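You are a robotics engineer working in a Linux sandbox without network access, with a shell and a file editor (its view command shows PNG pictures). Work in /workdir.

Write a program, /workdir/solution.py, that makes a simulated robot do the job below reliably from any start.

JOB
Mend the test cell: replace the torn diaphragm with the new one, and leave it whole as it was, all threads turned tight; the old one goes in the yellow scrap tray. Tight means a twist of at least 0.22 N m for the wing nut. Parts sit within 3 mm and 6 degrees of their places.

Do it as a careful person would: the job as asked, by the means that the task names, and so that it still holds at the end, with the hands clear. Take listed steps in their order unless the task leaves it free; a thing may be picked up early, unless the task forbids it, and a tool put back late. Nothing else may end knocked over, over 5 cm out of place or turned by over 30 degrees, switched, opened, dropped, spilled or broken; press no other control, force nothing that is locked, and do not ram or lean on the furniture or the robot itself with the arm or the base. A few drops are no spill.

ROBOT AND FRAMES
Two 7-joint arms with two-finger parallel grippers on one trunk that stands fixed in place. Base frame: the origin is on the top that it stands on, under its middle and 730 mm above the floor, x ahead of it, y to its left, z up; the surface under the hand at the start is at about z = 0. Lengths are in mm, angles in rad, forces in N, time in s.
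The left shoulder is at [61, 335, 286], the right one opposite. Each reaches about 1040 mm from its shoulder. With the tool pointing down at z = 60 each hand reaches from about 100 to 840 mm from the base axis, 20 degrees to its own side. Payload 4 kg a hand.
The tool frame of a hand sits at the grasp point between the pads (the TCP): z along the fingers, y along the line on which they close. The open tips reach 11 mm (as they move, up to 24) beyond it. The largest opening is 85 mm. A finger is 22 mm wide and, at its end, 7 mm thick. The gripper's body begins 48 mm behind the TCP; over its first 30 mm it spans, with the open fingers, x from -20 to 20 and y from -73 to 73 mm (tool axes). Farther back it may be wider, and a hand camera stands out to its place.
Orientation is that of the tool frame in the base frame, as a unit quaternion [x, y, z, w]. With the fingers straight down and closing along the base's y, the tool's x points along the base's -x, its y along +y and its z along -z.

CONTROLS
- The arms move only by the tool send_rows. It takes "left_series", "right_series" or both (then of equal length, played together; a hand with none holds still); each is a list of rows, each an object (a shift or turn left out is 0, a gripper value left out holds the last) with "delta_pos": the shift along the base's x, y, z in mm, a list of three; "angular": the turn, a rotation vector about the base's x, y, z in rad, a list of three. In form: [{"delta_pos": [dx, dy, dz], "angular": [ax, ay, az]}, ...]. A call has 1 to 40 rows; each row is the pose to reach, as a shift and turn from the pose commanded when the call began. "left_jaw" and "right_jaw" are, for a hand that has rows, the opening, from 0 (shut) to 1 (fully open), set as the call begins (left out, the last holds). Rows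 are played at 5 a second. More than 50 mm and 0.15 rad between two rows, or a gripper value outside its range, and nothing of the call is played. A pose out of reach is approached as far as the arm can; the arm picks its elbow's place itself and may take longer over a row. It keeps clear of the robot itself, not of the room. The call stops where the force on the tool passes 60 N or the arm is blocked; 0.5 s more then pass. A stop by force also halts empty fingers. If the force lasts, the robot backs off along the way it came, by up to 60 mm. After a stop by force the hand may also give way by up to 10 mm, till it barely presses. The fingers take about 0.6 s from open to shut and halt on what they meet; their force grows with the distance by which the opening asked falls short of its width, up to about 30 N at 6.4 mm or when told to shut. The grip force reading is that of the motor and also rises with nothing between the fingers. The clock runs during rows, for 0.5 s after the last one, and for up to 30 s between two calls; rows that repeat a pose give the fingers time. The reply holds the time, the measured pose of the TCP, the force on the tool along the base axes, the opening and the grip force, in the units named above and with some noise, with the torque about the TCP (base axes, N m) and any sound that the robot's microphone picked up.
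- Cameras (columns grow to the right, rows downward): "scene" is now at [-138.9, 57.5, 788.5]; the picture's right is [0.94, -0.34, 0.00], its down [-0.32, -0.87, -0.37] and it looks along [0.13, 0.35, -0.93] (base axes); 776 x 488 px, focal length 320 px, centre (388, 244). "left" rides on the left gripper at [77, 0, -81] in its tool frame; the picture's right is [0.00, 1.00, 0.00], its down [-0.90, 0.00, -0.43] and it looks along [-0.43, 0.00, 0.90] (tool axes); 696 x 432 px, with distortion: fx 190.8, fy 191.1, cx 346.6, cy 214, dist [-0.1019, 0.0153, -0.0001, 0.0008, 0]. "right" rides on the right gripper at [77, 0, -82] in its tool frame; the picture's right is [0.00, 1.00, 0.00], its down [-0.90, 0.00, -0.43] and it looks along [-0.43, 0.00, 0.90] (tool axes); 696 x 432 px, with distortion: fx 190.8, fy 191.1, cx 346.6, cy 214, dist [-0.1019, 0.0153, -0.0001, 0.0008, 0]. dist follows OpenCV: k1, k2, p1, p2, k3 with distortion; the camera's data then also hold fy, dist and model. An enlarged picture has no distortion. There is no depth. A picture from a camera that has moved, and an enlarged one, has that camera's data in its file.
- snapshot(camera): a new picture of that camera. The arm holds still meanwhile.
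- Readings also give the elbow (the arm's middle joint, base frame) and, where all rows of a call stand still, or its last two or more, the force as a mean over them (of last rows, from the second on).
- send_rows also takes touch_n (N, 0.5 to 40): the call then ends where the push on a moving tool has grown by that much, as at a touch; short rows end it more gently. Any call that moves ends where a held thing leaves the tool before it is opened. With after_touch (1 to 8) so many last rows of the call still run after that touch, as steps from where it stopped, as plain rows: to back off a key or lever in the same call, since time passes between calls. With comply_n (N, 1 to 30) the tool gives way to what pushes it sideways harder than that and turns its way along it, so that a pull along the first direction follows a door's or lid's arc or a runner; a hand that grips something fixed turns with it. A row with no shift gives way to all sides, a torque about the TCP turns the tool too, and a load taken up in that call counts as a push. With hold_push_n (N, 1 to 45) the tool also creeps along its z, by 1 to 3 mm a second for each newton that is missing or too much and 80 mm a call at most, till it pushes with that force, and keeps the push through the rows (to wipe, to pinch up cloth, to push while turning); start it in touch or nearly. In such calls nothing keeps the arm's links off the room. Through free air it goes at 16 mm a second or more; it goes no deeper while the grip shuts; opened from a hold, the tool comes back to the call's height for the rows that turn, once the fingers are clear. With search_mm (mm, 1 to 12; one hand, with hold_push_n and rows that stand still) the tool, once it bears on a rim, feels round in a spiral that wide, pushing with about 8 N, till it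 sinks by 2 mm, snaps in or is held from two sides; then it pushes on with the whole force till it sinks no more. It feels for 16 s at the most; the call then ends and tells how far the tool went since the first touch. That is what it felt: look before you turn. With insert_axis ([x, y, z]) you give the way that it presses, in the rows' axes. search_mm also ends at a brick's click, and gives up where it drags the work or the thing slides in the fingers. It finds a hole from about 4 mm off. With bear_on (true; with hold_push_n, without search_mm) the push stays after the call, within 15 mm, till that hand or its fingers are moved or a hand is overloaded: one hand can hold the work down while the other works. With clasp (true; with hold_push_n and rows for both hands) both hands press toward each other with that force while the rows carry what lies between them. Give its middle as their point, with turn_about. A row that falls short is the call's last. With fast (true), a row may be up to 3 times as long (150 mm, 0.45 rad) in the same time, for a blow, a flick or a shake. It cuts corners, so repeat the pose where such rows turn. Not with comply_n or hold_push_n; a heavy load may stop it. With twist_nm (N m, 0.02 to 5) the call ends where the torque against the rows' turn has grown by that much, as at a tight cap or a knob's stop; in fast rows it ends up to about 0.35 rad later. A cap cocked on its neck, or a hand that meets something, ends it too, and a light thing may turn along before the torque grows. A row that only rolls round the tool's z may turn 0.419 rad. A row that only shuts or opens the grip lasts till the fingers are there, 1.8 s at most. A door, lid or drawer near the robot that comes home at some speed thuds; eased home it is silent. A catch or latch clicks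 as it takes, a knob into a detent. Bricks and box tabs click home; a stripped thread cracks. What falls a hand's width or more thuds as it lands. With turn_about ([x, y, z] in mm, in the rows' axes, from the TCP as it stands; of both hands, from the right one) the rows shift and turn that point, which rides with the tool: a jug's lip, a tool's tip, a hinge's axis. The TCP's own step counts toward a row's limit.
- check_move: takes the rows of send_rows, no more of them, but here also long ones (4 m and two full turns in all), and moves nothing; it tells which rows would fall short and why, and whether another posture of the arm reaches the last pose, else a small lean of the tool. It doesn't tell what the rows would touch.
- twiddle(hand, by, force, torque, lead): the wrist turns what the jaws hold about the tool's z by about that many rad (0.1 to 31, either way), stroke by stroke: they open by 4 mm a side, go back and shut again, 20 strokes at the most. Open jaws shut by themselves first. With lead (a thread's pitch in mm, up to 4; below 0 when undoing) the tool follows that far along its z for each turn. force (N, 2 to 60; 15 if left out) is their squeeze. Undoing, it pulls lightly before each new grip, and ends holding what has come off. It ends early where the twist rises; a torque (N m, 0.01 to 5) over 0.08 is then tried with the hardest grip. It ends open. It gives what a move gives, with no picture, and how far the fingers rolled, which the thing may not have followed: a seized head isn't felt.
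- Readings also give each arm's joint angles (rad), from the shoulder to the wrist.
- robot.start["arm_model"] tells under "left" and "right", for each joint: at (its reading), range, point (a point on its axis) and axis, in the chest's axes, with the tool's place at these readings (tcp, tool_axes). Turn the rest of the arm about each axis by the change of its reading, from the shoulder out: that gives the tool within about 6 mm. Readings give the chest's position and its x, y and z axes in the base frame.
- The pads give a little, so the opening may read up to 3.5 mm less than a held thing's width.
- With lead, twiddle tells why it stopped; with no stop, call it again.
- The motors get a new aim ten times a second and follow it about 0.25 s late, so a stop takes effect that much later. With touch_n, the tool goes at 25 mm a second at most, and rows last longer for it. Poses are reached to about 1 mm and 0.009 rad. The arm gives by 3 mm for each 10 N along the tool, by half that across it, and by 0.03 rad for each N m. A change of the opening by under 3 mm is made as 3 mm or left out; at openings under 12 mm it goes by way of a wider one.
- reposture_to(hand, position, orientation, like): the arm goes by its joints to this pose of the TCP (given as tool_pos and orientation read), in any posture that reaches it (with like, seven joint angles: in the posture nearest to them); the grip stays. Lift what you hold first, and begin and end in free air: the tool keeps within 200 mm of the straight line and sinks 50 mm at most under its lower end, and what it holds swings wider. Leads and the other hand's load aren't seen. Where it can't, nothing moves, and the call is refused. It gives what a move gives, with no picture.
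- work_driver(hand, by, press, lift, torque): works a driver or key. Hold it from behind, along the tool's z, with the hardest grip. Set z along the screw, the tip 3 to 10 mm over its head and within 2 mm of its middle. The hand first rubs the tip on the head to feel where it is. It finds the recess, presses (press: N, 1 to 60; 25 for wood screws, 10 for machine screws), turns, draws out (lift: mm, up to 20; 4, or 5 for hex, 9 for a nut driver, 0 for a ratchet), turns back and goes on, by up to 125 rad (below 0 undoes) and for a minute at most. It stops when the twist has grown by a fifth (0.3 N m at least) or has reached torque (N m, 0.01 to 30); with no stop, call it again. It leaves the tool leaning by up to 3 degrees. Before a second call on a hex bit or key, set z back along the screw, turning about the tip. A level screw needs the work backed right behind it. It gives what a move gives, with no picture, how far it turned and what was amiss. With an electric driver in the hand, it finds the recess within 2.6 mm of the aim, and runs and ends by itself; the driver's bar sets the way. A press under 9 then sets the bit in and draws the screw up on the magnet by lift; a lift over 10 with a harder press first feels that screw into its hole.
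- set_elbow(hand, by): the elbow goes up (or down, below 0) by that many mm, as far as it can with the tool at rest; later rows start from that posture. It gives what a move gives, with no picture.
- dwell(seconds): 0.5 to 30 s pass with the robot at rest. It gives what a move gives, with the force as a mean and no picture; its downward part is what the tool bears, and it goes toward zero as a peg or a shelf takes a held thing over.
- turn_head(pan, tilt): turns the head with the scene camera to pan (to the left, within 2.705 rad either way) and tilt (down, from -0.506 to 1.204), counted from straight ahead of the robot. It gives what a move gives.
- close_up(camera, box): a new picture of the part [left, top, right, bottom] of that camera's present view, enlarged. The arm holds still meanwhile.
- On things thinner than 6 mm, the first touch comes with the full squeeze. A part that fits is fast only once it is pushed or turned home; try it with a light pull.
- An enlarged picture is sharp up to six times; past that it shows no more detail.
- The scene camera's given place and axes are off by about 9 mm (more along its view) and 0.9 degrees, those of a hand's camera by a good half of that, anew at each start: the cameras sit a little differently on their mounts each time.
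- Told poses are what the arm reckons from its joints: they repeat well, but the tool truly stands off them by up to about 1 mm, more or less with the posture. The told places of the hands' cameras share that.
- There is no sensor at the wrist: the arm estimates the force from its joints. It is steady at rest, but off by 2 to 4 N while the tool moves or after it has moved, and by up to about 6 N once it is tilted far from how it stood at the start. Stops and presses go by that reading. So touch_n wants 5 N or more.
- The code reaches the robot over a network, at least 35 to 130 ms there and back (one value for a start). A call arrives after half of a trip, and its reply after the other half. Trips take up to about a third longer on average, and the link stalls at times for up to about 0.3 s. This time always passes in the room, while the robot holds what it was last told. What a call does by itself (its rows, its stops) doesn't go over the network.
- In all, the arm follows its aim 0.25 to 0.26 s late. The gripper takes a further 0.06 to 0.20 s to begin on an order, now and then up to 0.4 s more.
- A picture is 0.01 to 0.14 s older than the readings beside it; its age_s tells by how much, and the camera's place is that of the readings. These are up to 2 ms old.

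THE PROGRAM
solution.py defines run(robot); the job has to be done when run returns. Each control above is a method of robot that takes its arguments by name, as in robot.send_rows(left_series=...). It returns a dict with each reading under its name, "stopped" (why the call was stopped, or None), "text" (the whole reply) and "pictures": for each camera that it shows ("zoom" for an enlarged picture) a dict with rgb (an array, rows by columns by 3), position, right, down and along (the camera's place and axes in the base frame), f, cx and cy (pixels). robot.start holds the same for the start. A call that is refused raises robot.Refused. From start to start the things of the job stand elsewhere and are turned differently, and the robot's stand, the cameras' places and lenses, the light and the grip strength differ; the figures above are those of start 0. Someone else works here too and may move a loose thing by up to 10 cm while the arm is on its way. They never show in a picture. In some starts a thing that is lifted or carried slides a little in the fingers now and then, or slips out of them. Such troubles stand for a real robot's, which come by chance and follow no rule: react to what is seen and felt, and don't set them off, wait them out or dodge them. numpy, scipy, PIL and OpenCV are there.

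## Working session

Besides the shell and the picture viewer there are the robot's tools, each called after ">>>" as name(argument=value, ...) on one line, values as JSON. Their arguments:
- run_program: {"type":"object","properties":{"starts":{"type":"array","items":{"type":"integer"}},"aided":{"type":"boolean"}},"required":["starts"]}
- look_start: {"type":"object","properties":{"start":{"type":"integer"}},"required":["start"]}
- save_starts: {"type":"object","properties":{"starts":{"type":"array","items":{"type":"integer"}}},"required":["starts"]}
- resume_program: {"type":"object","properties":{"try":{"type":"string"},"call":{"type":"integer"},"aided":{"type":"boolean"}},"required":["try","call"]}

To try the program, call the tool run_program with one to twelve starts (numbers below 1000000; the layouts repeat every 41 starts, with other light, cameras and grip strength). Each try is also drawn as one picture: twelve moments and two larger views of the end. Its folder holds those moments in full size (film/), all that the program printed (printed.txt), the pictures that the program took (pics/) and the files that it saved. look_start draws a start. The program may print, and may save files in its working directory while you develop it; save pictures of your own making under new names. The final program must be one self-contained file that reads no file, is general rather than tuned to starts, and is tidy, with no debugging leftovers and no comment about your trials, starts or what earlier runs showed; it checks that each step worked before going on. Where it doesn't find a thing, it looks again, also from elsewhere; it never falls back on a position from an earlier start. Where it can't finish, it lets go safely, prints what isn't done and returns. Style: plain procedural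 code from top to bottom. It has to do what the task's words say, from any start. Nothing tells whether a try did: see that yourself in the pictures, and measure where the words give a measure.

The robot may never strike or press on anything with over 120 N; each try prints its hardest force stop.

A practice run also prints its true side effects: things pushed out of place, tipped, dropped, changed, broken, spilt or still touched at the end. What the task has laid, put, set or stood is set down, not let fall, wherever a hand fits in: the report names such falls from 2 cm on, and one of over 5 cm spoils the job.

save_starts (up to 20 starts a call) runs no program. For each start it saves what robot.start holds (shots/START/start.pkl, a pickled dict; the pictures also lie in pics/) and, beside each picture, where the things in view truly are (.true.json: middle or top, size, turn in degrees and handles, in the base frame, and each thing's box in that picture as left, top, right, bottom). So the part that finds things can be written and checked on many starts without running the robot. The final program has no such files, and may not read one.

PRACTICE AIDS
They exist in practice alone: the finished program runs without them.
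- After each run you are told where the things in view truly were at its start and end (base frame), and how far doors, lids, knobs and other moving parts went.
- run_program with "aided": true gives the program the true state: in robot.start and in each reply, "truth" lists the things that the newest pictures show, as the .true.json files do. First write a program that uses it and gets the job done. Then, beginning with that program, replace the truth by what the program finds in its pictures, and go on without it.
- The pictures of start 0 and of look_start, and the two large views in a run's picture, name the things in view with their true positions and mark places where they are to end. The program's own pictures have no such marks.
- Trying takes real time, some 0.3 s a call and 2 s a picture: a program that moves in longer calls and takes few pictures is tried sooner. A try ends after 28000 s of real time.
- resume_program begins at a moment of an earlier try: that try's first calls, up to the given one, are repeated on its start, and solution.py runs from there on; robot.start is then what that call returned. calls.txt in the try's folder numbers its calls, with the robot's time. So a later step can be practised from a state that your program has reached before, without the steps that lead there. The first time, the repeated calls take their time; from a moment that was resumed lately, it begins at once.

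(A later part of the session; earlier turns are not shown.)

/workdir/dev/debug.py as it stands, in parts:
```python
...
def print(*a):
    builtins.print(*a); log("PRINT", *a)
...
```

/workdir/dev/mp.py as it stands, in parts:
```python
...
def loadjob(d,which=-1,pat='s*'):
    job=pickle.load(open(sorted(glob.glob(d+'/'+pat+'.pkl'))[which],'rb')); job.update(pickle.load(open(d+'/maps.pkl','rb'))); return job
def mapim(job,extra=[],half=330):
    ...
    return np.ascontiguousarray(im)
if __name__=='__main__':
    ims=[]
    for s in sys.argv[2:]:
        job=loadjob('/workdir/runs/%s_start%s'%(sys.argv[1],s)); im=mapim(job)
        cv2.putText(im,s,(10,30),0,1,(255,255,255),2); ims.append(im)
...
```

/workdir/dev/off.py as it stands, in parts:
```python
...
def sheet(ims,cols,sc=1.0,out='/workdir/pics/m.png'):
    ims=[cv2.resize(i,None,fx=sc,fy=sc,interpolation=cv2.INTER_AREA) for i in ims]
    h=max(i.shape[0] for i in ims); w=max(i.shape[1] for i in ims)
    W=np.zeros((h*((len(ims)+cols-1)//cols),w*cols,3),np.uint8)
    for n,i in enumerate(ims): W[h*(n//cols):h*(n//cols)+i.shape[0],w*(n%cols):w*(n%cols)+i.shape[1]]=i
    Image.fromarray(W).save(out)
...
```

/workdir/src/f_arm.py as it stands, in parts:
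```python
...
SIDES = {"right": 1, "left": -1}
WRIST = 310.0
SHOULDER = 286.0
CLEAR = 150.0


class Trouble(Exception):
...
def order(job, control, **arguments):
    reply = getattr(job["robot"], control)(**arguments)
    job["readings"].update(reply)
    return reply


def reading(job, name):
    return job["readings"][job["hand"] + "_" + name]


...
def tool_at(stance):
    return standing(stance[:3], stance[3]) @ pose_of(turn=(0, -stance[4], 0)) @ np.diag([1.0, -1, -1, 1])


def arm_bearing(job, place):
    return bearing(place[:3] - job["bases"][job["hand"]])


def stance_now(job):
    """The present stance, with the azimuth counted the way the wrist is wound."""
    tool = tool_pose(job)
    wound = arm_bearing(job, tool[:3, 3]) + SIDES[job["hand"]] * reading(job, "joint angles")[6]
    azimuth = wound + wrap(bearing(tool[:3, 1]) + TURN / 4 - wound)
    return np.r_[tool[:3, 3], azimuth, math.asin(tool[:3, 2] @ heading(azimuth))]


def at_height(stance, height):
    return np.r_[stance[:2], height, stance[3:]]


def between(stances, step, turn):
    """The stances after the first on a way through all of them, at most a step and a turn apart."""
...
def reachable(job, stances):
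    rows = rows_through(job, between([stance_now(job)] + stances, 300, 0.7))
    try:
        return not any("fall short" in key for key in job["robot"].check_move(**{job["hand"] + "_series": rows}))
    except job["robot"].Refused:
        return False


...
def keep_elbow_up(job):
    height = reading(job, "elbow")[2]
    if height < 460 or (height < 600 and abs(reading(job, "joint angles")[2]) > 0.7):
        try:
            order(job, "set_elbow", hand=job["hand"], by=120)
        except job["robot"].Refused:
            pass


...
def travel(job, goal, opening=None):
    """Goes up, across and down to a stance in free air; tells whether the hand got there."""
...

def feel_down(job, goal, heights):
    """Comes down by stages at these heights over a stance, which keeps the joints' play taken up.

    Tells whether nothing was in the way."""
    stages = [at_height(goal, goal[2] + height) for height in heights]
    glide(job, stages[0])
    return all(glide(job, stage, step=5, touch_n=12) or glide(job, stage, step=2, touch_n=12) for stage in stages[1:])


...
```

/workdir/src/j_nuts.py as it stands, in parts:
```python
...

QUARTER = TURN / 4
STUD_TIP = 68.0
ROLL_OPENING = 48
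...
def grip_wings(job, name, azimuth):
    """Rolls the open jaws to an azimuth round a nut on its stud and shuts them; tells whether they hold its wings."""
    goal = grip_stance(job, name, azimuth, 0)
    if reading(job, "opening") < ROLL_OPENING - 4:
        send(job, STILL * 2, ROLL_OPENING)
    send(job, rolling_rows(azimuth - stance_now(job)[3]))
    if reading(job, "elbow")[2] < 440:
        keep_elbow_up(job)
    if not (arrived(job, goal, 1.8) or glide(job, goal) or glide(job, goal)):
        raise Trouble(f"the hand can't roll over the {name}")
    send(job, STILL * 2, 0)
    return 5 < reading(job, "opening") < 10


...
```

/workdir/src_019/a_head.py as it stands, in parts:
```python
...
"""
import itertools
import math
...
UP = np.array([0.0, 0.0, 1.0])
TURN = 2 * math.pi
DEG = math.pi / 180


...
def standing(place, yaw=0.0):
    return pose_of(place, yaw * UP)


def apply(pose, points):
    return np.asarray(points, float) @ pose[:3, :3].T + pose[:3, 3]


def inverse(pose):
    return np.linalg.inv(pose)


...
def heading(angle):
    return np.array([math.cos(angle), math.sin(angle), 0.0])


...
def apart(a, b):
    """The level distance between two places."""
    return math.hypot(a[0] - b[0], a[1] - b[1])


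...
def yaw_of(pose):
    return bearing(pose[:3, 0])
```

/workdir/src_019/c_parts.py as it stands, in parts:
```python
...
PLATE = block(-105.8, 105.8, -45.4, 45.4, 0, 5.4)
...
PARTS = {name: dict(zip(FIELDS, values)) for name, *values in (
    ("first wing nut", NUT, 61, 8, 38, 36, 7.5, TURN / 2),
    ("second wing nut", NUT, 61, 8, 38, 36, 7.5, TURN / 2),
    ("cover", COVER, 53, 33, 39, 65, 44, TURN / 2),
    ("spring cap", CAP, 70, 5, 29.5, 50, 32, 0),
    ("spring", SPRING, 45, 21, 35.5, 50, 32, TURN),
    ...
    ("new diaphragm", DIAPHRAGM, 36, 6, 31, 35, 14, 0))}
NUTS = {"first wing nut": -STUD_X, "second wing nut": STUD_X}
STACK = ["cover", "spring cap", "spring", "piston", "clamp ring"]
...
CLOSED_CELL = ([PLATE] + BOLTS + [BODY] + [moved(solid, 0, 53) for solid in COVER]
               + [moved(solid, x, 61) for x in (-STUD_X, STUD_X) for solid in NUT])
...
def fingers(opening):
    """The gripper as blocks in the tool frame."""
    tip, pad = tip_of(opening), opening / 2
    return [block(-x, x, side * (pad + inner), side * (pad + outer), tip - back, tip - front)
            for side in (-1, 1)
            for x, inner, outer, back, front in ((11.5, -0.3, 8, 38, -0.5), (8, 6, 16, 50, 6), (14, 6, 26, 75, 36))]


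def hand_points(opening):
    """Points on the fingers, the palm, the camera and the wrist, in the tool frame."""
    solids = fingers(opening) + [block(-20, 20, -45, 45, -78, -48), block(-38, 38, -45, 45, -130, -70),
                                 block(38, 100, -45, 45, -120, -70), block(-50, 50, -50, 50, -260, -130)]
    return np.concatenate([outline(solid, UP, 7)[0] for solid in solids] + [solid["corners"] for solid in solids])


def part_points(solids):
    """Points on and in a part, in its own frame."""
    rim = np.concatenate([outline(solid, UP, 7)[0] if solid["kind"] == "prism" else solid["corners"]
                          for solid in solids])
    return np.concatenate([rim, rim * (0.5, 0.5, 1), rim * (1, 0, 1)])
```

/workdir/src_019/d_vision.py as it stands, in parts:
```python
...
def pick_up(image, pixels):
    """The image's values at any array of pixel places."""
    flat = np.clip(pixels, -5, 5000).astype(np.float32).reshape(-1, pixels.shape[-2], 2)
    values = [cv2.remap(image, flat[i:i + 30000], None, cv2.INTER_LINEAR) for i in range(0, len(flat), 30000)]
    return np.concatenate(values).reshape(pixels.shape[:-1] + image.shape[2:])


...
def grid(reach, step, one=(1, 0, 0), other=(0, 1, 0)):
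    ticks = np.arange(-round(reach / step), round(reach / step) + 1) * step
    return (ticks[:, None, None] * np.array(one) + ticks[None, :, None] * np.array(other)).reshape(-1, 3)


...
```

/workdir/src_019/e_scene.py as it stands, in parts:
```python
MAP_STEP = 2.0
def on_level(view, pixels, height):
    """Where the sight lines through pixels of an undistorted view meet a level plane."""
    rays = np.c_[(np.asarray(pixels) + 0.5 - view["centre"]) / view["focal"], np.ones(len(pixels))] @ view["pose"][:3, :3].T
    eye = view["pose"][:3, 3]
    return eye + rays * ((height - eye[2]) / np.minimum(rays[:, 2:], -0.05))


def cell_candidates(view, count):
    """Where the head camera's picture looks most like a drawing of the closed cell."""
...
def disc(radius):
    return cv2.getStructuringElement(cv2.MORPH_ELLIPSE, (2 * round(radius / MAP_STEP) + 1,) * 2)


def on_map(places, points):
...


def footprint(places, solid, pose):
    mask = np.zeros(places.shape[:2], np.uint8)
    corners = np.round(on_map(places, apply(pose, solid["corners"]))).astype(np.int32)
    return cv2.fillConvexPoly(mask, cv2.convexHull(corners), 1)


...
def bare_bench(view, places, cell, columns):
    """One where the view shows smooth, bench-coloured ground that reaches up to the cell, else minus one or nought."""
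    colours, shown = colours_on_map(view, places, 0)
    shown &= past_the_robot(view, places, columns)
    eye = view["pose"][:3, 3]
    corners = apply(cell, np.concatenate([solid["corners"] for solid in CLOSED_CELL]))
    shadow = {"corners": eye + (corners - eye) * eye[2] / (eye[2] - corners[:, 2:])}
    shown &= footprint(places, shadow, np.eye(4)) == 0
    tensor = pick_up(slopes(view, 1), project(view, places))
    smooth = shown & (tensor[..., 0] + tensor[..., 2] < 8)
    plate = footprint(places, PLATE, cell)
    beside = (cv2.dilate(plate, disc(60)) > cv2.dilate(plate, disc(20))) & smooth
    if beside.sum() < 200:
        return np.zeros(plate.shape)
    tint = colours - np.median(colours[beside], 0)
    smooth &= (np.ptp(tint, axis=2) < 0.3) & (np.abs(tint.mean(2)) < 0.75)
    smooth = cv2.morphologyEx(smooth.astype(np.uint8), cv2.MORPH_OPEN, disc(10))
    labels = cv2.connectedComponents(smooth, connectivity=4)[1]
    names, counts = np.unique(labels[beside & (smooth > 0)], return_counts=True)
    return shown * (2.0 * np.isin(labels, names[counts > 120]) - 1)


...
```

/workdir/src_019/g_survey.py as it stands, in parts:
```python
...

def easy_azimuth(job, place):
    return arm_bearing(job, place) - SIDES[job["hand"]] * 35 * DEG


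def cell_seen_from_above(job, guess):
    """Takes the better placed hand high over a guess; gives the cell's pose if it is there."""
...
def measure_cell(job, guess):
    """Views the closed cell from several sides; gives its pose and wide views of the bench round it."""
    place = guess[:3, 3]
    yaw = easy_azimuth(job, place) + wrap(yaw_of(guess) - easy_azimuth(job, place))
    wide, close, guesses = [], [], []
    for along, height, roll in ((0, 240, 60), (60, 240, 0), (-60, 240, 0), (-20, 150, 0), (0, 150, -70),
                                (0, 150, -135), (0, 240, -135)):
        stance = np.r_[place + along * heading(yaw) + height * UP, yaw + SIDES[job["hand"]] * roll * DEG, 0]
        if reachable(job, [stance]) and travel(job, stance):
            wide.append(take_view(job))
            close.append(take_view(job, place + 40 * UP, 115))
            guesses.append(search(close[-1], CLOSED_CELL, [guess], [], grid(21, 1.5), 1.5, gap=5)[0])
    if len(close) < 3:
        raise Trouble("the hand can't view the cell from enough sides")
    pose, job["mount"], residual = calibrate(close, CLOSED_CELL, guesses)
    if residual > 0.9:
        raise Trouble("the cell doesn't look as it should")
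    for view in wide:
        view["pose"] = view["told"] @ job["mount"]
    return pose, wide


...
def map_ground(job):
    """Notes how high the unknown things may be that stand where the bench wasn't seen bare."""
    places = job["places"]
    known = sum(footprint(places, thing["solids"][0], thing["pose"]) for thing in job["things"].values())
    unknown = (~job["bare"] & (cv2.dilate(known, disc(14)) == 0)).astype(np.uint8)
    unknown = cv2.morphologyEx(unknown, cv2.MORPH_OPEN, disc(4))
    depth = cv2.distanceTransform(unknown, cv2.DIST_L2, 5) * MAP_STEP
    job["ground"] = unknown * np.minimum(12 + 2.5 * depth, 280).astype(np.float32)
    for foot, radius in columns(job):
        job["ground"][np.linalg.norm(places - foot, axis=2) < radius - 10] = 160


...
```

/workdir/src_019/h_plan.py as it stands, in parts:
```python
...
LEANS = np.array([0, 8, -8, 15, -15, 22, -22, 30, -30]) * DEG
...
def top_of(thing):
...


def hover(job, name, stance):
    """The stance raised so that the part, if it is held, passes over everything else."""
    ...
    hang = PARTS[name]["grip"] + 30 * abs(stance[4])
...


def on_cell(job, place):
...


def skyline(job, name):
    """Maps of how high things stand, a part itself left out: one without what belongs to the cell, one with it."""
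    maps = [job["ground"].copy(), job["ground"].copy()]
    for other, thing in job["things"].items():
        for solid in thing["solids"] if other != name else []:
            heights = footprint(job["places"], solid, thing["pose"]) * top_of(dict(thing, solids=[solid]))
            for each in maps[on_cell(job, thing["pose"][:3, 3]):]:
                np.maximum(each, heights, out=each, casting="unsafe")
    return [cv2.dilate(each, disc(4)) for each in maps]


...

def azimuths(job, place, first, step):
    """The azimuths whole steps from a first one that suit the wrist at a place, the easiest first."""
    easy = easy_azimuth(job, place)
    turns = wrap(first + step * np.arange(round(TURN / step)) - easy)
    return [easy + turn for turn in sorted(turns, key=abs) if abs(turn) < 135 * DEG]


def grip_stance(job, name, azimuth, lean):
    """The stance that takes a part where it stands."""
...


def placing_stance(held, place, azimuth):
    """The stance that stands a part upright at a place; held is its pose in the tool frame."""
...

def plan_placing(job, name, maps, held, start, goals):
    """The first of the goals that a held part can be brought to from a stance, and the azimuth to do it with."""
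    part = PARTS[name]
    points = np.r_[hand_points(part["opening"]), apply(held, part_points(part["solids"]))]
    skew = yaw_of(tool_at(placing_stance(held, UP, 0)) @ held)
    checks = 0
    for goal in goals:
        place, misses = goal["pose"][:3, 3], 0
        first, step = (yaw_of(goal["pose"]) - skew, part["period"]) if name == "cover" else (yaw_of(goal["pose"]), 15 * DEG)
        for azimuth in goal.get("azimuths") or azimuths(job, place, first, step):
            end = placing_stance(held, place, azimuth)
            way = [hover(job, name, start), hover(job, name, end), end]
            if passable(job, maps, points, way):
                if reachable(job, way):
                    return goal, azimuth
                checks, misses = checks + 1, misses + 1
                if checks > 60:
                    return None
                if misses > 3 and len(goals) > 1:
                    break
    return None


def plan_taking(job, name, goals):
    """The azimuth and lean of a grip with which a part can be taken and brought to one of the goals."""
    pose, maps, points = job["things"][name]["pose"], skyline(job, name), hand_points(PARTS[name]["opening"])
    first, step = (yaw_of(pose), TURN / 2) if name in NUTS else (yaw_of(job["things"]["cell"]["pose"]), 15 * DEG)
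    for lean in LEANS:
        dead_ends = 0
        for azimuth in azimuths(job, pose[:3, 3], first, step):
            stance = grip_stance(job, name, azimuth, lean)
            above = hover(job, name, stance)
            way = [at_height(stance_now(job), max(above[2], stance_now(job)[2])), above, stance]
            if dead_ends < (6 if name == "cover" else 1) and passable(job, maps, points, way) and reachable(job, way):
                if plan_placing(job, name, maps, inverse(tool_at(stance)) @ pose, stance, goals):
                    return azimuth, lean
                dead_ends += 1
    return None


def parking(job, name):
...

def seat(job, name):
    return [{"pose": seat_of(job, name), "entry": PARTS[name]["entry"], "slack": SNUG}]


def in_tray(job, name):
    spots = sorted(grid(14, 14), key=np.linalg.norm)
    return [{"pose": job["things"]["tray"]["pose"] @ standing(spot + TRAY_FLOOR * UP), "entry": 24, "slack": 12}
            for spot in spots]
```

View /workdir/pics/m.png

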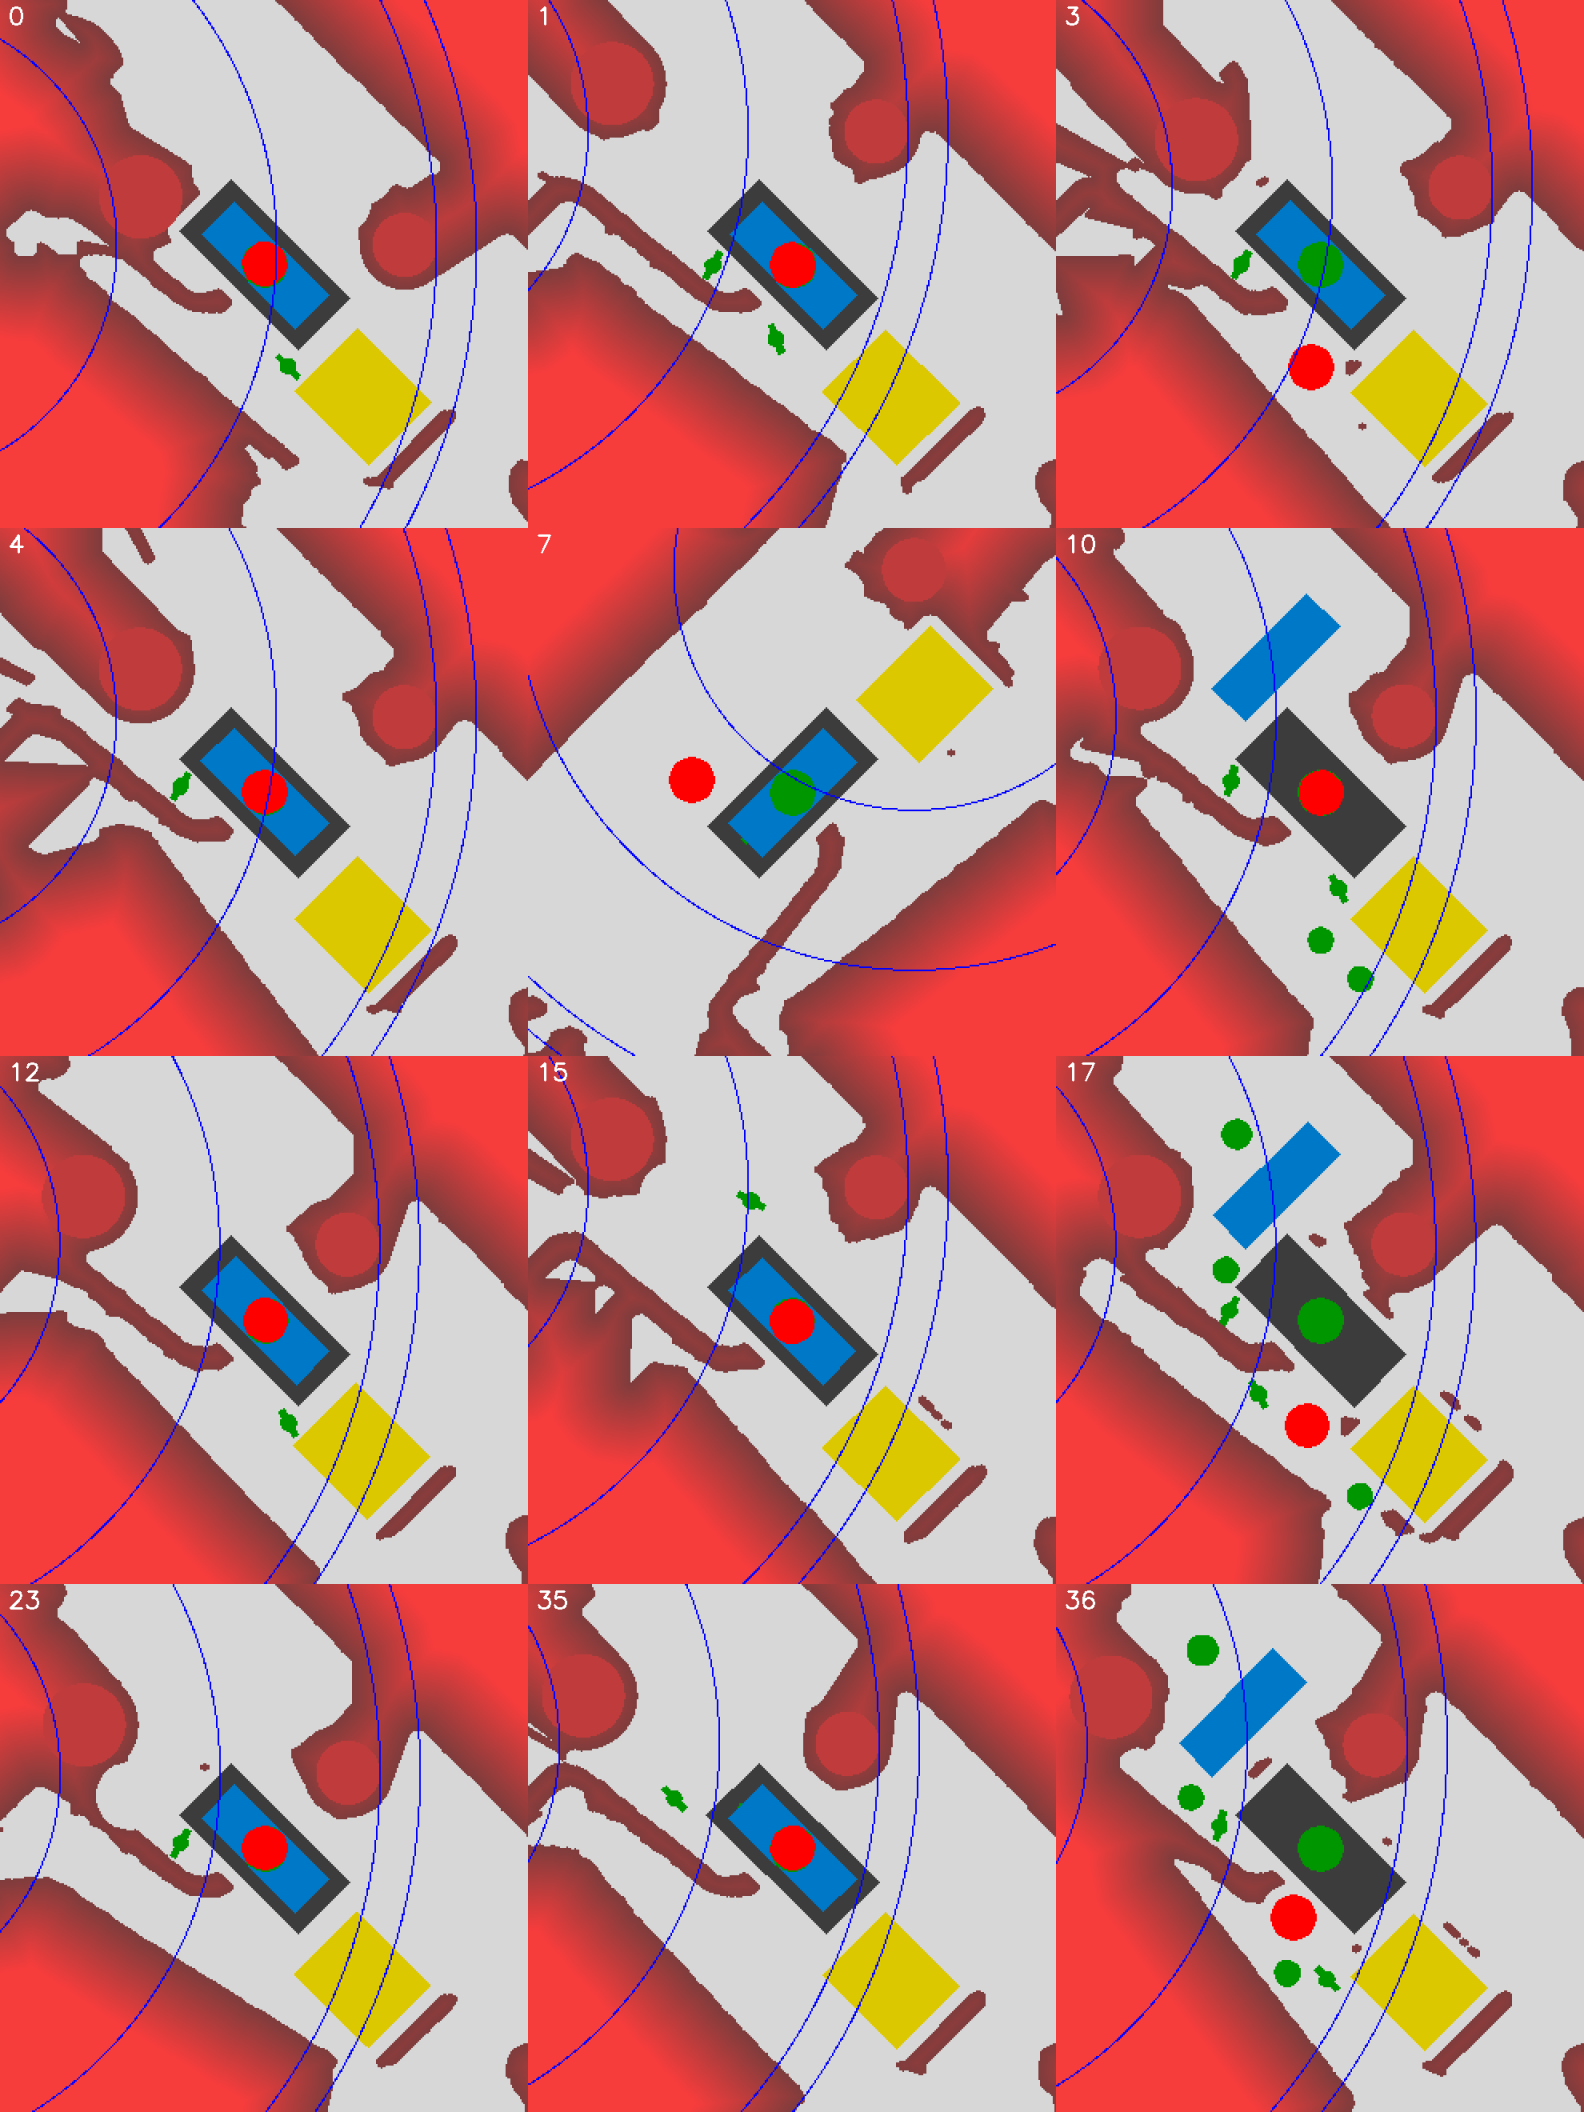

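```bash
cd /workdir; cp -r src src_022; python3 - <<'E'
import re
p='src/f_arm.py'; s=open(p).read()
s=s.replace('''    height = reading(job, "elbow")[2]
    if height < 460 or (height < 600 and abs(reading(job, "joint angles")[2]) > 0.7):
        try:
            order(job, "set_elbow", hand=job["hand"], by=120)
        except job["robot"].Refused:
            pass
''','''    if reading(job, "elbow")[2] < 440:
        with contextlib.suppress(job["robot"].Refused):
            order(job, "set_elbow", hand=job["hand"], by=80)
''')
s=s.replace('''def stance_now(job):''','''def easy_azimuth(job, place):
    return arm_bearing(job, place) - SIDES[job["hand"]] * 35 * DEG


def stance_now(job):''')
s=s.replace('''def feel_down(job, goal, heights):''','''def swing_elbow_out(job, place):
    """Swings the elbow away from the robot's middle, high over a place, unless it is there: the arm reaches most so."""
    def lacking():
        stance = stance_now(job)
        roll = stance[3] - easy_azimuth(job, stance)
        return -0.65 * SIDES[job["hand"]] - 0.27 * roll - reading(job, "joint angles")[2]

    if abs(lacking()) > 0.3 and travel(job, np.r_[place[:2], LOOKOUT, easy_azimuth(job, place), 0]):
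        joints = np.array(reading(job, "joint angles")) + 1.75 * lacking() * np.eye(7)[2]
        with contextlib.suppress(job["robot"].Refused):
            order(job, "reposture_to", hand=job["hand"], position=list(reading(job, "tool_pos")),
                  orientation=list(reading(job, "orientation")), like=joints.tolist())


def feel_down(job, goal, heights):''')
s=s.replace("CLEAR = 150.0\n","CLEAR = 150.0\nLOOKOUT = 240.0\n")
open(p,'w').write(s)
p='src/a_head.py'; s=open(p).read()
s=s.replace("import itertools","import contextlib\nimport itertools"); open(p,'w').write(s)
p='src/g_survey.py'; s=open(p).read()
s=s.replace('''def easy_azimuth(job, place):
    return arm_bearing(job, place) - SIDES[job["hand"]] * 35 * DEG


''','')
s=s.replace('''    wide, close, guesses = [], [], []
''','''    swing_elbow_out(job, place)
    wide, close, guesses = [], [], []
''')
open(p,'w').write(s)
p='src/j_nuts.py'; s=open(p).read()
s=s.replace('''    if reading(job, "elbow")[2] < 440:
        keep_elbow_up(job)
''','''    keep_elbow_up(job)
'''); open(p,'w').write(s)
E
ls runs/022_start10; head -c 3000 runs/022_start10/printed.txt; grep -h "checks [1-9]" runs/019_start17/log.txt | head -20 | cut -c1-150
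```

```text
calls.txt
film
film.png
log.txt
pics
printed.txt
reach.pkl
solution.py
  < cell_seen_from_above [] #8 True q [0.55] checks 1 cpu 1.3
  < measure_cell [] #34 True  checks 7 cpu 4.1
 < survey [] #34 False {'cell': (array([155.7 , 226.51,   0.  ]), 44.9), 'tray': (array([322.2 , 349.01,   0.  ]), 45.0), 'new diaphragm': (array([286
   < mid_stroke ['first wing nut'] #35 1.13  checks 1 cpu 0.0
  < reach_nut ['first wing nut'] #42 False  checks 1 cpu 0.5
 < unscrew ['first wing nut'] #77 False  checks 1 cpu 0.8
  < bring ['first wing nut', 'parking'] #84 [141.32 113.41   0.  ]  checks 1 cpu 1.0
 < carry ['first wing nut', 'parking'] #87 False  checks 1 cpu 1.7
   < mid_stroke ['second wing nut'] #88 0.99  checks 1 cpu 0.0
  < reach_nut ['second wing nut'] #94 False  checks 1 cpu 0.8
 < unscrew ['second wing nut'] #128 False  checks 1 cpu 1.1
  < bring ['second wing nut', 'parking'] #135 [247.46 148.53   0.  ]  checks 1 cpu 1.4
 < carry ['second wing nut', 'parking'] #138 False  checks 1 cpu 2.3
   < plan_taking ['cover'] #143 [0.78 0.  ]  checks 5 cpu 0.1
  < pick ['cover', 'parking'] #151 True  checks 5 cpu 2.8
  < bring ['cover', 'parking'] #161 [-14.12 170.3    0.  ]  checks 4 cpu 1.3
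 < carry ['cover', 'parking'] #164 False  checks 9 cpu 5.3
   < plan_taking ['spring cap'] #170 [0.78 0.  ]  checks 6 cpu 0.1
  < pick ['spring cap', 'parking'] #178 True  checks 6 cpu 0.6
  < bring ['spring cap', 'parking'] #189 [ 91.81 106.44   0.  ]  checks 5 cpu 0.2
```

```bash
cd /workdir; python3 - <<'E'
p='src/h_plan.py'; s=open(p).read()
a=s.index('def skyline'); b=s.index('def azimuths')
s=s[:a]+'''def skyline(job, name, margin=4.0):
    """Maps of how high things stand, a part itself left out: one without what belongs to the cell, one with it."""
    maps = [job["ground"].copy(), job["ground"].copy()]
    for other, thing in job["things"].items():
        for solid in thing["solids"] if other != name else []:
            heights = footprint(job["places"], [solid], thing["pose"]) * top_of(dict(thing, solids=[solid]))
            for each in maps[on_cell(job, thing["pose"][:3, 3]):]:
                np.maximum(each, heights, out=each, casting="unsafe")
    return [cv2.dilate(each, disc(margin)) for each in maps]


def passable(job, maps, points, stances):
    """Whether points of the tool frame stay over the maps' heights, and the wrist in reach, on a way."""
    shoulder = job["bases"][job["hand"]] + SHOULDER * UP
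    for stance in between(stances, 25, 0.25)[::-1]:
        tool = tool_at(stance)
        wrist, palm = apply(tool, [-WRIST * UP, -0.5 * WRIST * UP])
        if (apart(wrist, shoulder) < 232 or np.linalg.norm(wrist - shoulder) > 712
                or any(apart(palm, base) < 120 for base in job["bases"].values())):
            return False
        placed = apply(tool, points)
        heights = pick_up(maps[not on_cell(job, stance)], on_map(job["places"], placed)[None])[0]
        if (placed[:, 2] + 1 < heights).any():
            return False
    return True


'''+s[b:]
a=s.index('def plan_placing'); b=s.index('def seat(')
s=s[:a]+'''def plan_placing(job, name, maps, held, start, goals):
    """The first of the goals that a held part can be brought to from a stance, and the stance that stands it there."""
    part = PARTS[name]
    points = np.r_[hand_points(part["opening"]), apply(held, part_points(part["solids"]))]
    skew = yaw_of(tool_at(placing_stance(held, UP, 0)) @ held)
    checks = 0
    for goal in goals:
        place, misses = goal["pose"][:3, 3], 0
        first, step = (yaw_of(goal["pose"]) - skew, part["period"]) if name == "cover" else (yaw_of(goal["pose"]), 15 * DEG)
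        for azimuth in goal.get("azimuths") or azimuths(job, place, first, step):
            end = placing_stance(held, place, azimuth)
            way = [hover(job, name, start), hover(job, name, end), end]
            if passable(job, maps, points, way):
                leeway = [end + np.r_[goal.get("leeway", 0) * heading(i * QUARTER), 0, 0] for i in range(4)]
                if reachable(job, way + leeway):
                    return goal, end
                checks, misses = checks + 1, misses + 1
                if checks > 60:
                    return None
                if misses > 3 and len(goals) > 1:
                    break
    return None


def plan_taking(job, name, goals, leans=LEANS):
    """The stance that takes a part so that it can be brought to one of the goals, that goal, and the stance there."""
    pose, points = job["things"][name]["pose"], hand_points(PARTS[name]["opening"])
    first, step = (yaw_of(pose), TURN / 2) if name in NUTS else (yaw_of(job["things"]["cell"]["pose"]), 15 * DEG)
    roomy, tight = skyline(job, name), skyline(job, name, 1)
    for lean in sorted(leans, key=lambda angle: abs(angle - goals[0].get("lean", 0))) if goals else []:
        dead_ends, tried = 0, set()
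        for maps, azimuth in itertools.product((roomy, tight), azimuths(job, pose[:3, 3], first, step)):
            stance = grip_stance(job, name, azimuth, lean)
            above = hover(job, name, stance)
            way = [at_height(stance_now(job), max(above[2], stance_now(job)[2])), above, stance]
            if dead_ends < (6 if name == "cover" else 1) and azimuth not in tried and passable(job, maps, points, way):
                tried.add(azimuth)
                if reachable(job, way):
                    plan = plan_placing(job, name, roomy, inverse(tool_at(stance)) @ pose, stance, goals)
                    if plan:
                        return stance, *plan
                    dead_ends += 1
    return None


def room_round(job, taken, points):
    """How far each of some points lies from what a map marks as taken."""
    room = cv2.distanceTransform((taken == 0).astype(np.uint8), cv2.DIST_L2, 5) * MAP_STEP
    return pick_up(room, on_map(job["places"], points))


def parking(job, name):
    """Goals on the bare bench for a part: its own lot, then near and roomy spots, and last those on others' lots."""
    places, things, lots = job["places"], job["things"], job["lots"]
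    taken = job["ground"] > 0
    for other, thing in things.items():
        if other != name and (other == "cell" or not on_cell(job, thing["pose"][:3, 3])):
            berth = {"cell": 2, "tray": 2, "new diaphragm": 14}.get(other, 6)
            taken |= cv2.dilate(footprint(places, thing["solids"], thing["pose"]), disc(berth)) > 0
    booked = sum((lot["room"] for other, lot in lots.items() if other != name), np.zeros(taken.shape))
    cell = things["cell"]["pose"]
    spots = apply(cell, grid(300, 10 if name == "cover" else 5))
    reach = np.linalg.norm(spots - job["bases"][job["hand"]], axis=1)
    squeeze = np.maximum(110 - room_round(job, job["ground"] > 120, spots[None])[0], 0)
    effort = np.linalg.norm(spots - cell[:3, 3], axis=1) + 3 * (squeeze + np.maximum(np.abs(reach - 480) - 215, 0))
    found = []
    for yaw in yaw_of(cell) + (np.arange(-90, 90, 15) * DEG if name == "cover" else np.zeros(1)):
        points = spots[:, None] + apply(standing((0, 0, 0), yaw), part_points(PARTS[name]["solids"]))
        spare = room_round(job, taken, points).min(1)
        cost = (effort - 6 * np.minimum(spare, 18) + 20 * abs(yaw - yaw_of(cell))
                + 1000 * (room_round(job, booked, points).min(1) < 6))
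        found += [(cost[i], spots[i], yaw) for i in np.flatnonzero(spare > 5)]
    chosen = []
    for _, spot, yaw in sorted(found, key=lambda entry: entry[0])[:2500]:
        if len(chosen) < 90 and all(apart(spot, at) > 16 or abs(yaw - turn) > 0.4 for at, turn in chosen):
            chosen.append((spot, yaw))
    goals = [{"pose": standing(spot, yaw), "entry": 0, "slack": 12, "leeway": 5} for spot, yaw in chosen]
    return ([lots[name]] if name in lots else []) + goals


def allot_parking(job):
    """Shares the bare bench out among the parts, the bulkiest first, each with room for the fingers."""
    trial = dict(job, things={name: job["things"][name] for name in ("cell", "tray", "new diaphragm")})
    for name in ("cover", "clamp ring", *reversed(NUTS), "piston", "spring", "spring cap"):
        thing = trial["things"][name] = dict(job["things"][name])
        plan = plan_taking(trial, name, parking(trial, name), [0.0] if name in NUTS else LEANS)
        if plan is None:
            del trial["things"][name]
            continue
        goal, stance = plan[1:]
        thing["pose"] = standing(goal["pose"][:3, 3], stance[3] if name in NUTS else yaw_of(goal["pose"]))
        jaws = [solid for solid in fingers(PARTS[name]["opening"]) if solid["corners"][:, 2].max() > 0]
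        room = footprint(job["places"], thing["solids"], thing["pose"]) | footprint(job["places"], jaws, tool_at(stance))
        job["lots"][name] = dict(goal, room=room, lean=stance[4], leeway=2)


'''+s[b:]
s=s.replace('''    spots = sorted(grid(14, 14), key=np.linalg.norm)
''','''    spots = sorted(grid(2, 1, (13, 0, 0), (0, 8, 0)), key=np.linalg.norm)
''')
open(p,'w').write(s)

p='src/e_scene.py'; s=open(p).read()
s=s.replace('''def footprint(places, solid, pose):
    mask = np.zeros(places.shape[:2], np.uint8)
    corners = np.round(on_map(places, apply(pose, solid["corners"]))).astype(np.int32)
    return cv2.fillConvexPoly(mask, cv2.convexHull(corners), 1)
''','''def footprint(places, solids, pose, eye=None):
    """The part of the map that lies under a thing, or behind it for an eye."""
    mask = np.zeros(places.shape[:2], np.uint8)
    for solid in solids:
        corners = apply(pose, solid["corners"])
        if eye is not None:
            corners = eye + (corners - eye) * eye[2] / (eye[2] - corners[:, 2:])
        cv2.fillConvexPoly(mask, cv2.convexHull(np.round(on_map(places, corners)).astype(np.int32)), 1)
    return mask
''')
s=s.replace('''    eye = view["pose"][:3, 3]
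    corners = apply(cell, np.concatenate([solid["corners"] for solid in CLOSED_CELL]))
    shadow = {"corners": eye + (corners - eye) * eye[2] / (eye[2] - corners[:, 2:])}
    shown &= footprint(places, shadow, np.eye(4)) == 0
''','''    whole = {"corners": np.concatenate([solid["corners"] for solid in CLOSED_CELL])}
    shown &= footprint(places, [whole], cell, view["pose"][:3, 3]) == 0
''')
s=s.replace("footprint(places, PLATE, cell)","footprint(places, [PLATE], cell)")
open(p,'w').write(s)
p='src/g_survey.py'; s=open(p).read()
s=s.replace('''footprint(places, thing["solids"][0], thing["pose"])''','''footprint(places, thing["solids"][:1], thing["pose"])''')
open(p,'w').write(s)
p='src/j_nuts.py'; s=open(p).read()
s=s.replace("QUARTER = TURN / 4\n",""); open(p,'w').write(s)
p='src/a_head.py'; s=open(p).read()
s=s.replace("TURN = 2 * math.pi\n","TURN = 2 * math.pi\nQUARTER = TURN / 4\n"); open(p,'w').write(s)
E
sed -i 's/sum(footprint(job\[.places.\],s,t\[.pose.\]) for s in t\[.solids.\])>0/footprint(job["places"],t["solids"],t["pose"])>0/' dev/mp.py; grep -n footprint dev/mp.py; ls runs/019_start10/pics | tail -60 | tr '\n' ' '
```

```text
7:        f=footprint(job["places"],t["solids"],t["pose"])>0
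281_zoom.json 281_zoom.png 319_zoom.json 319_zoom.png 327_zoom.json 327_zoom.png 333_zoom.json 333_zoom.png 338_zoom.json 338_zoom.png 343_right.json 343_right.png 344_zoom.json 344_zoom.png 352_zoom.json 352_zoom.png 357_zoom.json 357_zoom.png 362_zoom.json 362_zoom.png 367_zoom.json 367_zoom.png 374_zoom.json 374_zoom.png 381_zoom.json 381_zoom.png 386_zoom.json 386_zoom.png 390_zoom.json 390_zoom.png 398_zoom.json 398_zoom.png 404_zoom.json 404_zoom.png 409_zoom.json 409_zoom.png 413_zoom.json 413_zoom.png 421_zoom.json 421_zoom.png 426_zoom.json 426_zoom.png 436_zoom.json 436_zoom.png 440_right.json 440_right.png 441_zoom.json 441_zoom.png 445_right.json 445_right.png 446_zoom.json 446_zoom.png 453_right.json 453_right.png 454_zoom.json 454_zoom.png 458_right.json 458_right.png 459_zoom.json 459_zoom.png 
```

```bash
cd /workdir; python3 - <<'E'
p='src/h_plan.py'; s=open(p).read()
a=s.index('def parking'); b=s.index('def seat(')
s=s[:a]+'''def parking(job, name):
    """Goals on the bare bench for a part, clear of the lots of those that follow: its own lot, then near and roomy spots."""
    places, things, lots = job["places"], job["things"], job["lots"]
    taken = job["ground"] + sum(lots[other]["room"] for other in ORDER[ORDER.index(name) + 1:] if other in lots)
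    for other, thing in things.items():
        if other != name and (other == "cell" or not on_cell(job, thing["pose"][:3, 3])):
            berth = {"cell": 2, "tray": 2, "new diaphragm": 14}.get(other, 6)
            taken += cv2.dilate(footprint(places, thing["solids"], thing["pose"]), disc(berth))
    cell = things["cell"]["pose"]
    spots = apply(cell, grid(300, 10 if name == "cover" else 5))
    reach = np.linalg.norm(spots - job["bases"][job["hand"]], axis=1)
    squeeze = np.maximum(110 - room_round(job, job["ground"] > 120, spots[None])[0], 0)
    effort = np.linalg.norm(spots - cell[:3, 3], axis=1) + 3 * (squeeze + np.maximum(np.abs(reach - 480) - 215, 0))
    found = []
    for yaw in yaw_of(cell) + (np.arange(-90, 90, 15) * DEG if name == "cover" else np.zeros(1)):
        points = spots[:, None] + apply(standing((0, 0, 0), yaw), part_points(PARTS[name]["solids"]))
        spare = room_round(job, taken, points).min(1)
        cost = effort - 6 * np.minimum(spare, 18) + 20 * abs(yaw - yaw_of(cell))
        found += [(cost[i], spots[i], yaw) for i in np.flatnonzero(spare > 5)]
    chosen = []
    for _, spot, yaw in sorted(found, key=lambda entry: entry[0])[:2500]:
        if len(chosen) < 90 and all(apart(spot, at) > 16 or abs(yaw - turn) > 0.4 for at, turn in chosen):
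            chosen.append((spot, yaw))
    goals = [{"pose": standing(spot, yaw), "entry": 0, "slack": 12, "leeway": 5} for spot, yaw in chosen]
    return ([lots[name]] if name in lots else []) + goals


def allot_parking(job):
    """Shares the bare bench out among the parts, the most awkward first, each with room for the fingers."""
    things, lots = job["things"], job["lots"]
    for name in ("cover", "clamp ring", *reversed(NUTS), "piston", "spring", "spring cap"):
        parked = {other: dict(things[other], pose=lots[other]["pose"]) for other in ORDER[:ORDER.index(name)] if other in lots}
        trial = dict(job, things={other: things[other] for other in ("cell", "tray", "new diaphragm", name)} | parked)
        plan = plan_taking(trial, name, parking(trial, name), [0.0] if name in NUTS else LEANS)
        if plan:
            goal, stance = plan[1:]
            pose = standing(goal["pose"][:3, 3], stance[3]) if name in NUTS else goal["pose"]
            jaws = [solid for solid in fingers(PARTS[name]["opening"]) if solid["corners"][:, 2].max() > 0]
            room = footprint(job["places"], PARTS[name]["solids"], pose) | footprint(job["places"], jaws, tool_at(stance))
            lots[name] = dict(goal, pose=pose, room=room, lean=stance[4], leeway=2)


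'''+s[b:]
open(p,'w').write(s)
p='src/c_parts.py'; s=open(p).read()
s=s.replace('''NUTS = {"first''','''ORDER = list(PARTS)
NUTS = {"first'''); open(p,'w').write(s)
E
cat > dev/al.py <<'E'
exec(open('/workdir/dev/mp.py').read().split("if __name__")[0])
NC=[0]
def reachable(job,stances):
    NC[0]+=1
    for s in between(stances,100,.5)+stances[:1]:
        T=tool_at(s); p=apply(T,-155*UP); w=apply(T,-310*UP)
        if apart(p,(61,335))<140 or p[0]<-135 or (p[0]<0 and p[1]>160) or (p[1]>335 and p[0]<230) or apart(p,(0,0))<90: return False
    return True
def stance_now(job):
    c=job['things']['cell']['pose'][:3,3]; return np.r_[c[:2],240,easy_azimuth(job,c),0]
ims=[]
for s in sys.argv[2:]:
    job=loadjob('/workdir/runs/%s_start%s'%(sys.argv[1],s),0); job['lots']={}; NC[0]=0; t0=time.time()
    allot_parking(job)
    print(s,NC,round(time.time()-t0,1),{n:round(l['lean']/DEG) for n,l in job['lots'].items() if abs(l['lean'])>.01},'MISSING',[n for n in ORDER[:7] if n not in job['lots']])
    for n,l in job['lots'].items(): job['things'][n]['pose']=l['pose']
    im=mapim(job)
    for n,l in job['lots'].items():
        m=cv2.resize(l['room'],None,fx=2,fy=2,interpolation=cv2.INTER_NEAREST)[90:750,90:750]
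        cv2.drawContours(im,cv2.findContours(np.ascontiguousarray(m),cv2.RETR_EXTERNAL,cv2.CHAIN_APPROX_SIMPLE)[0],-1,(0,0,0),1)
    cv2.putText(im,s,(10,30),0,1,(255,255,255),2); ims.append(im)
sheet(ims,4,0.7)
E
python3 dev/al.py 019 0 1 3 4 7 10 12 15 17 23 35 36
```

```text
0 [126] 3.6 {} MISSING []
1 [28] 2.8 {} MISSING []
3 [78] 3.0 {} MISSING []
4 [20] 2.5 {} MISSING []
7 [14] 2.5 {} MISSING []
10 [36] 2.7 {} MISSING []
12 [82] 3.6 {} MISSING []
15 [23] 2.2 {} MISSING []
17 [73] 3.3 {} MISSING []
23 [54] 2.6 {} MISSING []
35 [14] 2.5 {} MISSING []
36 [36] 4.6 {} MISSING []
```

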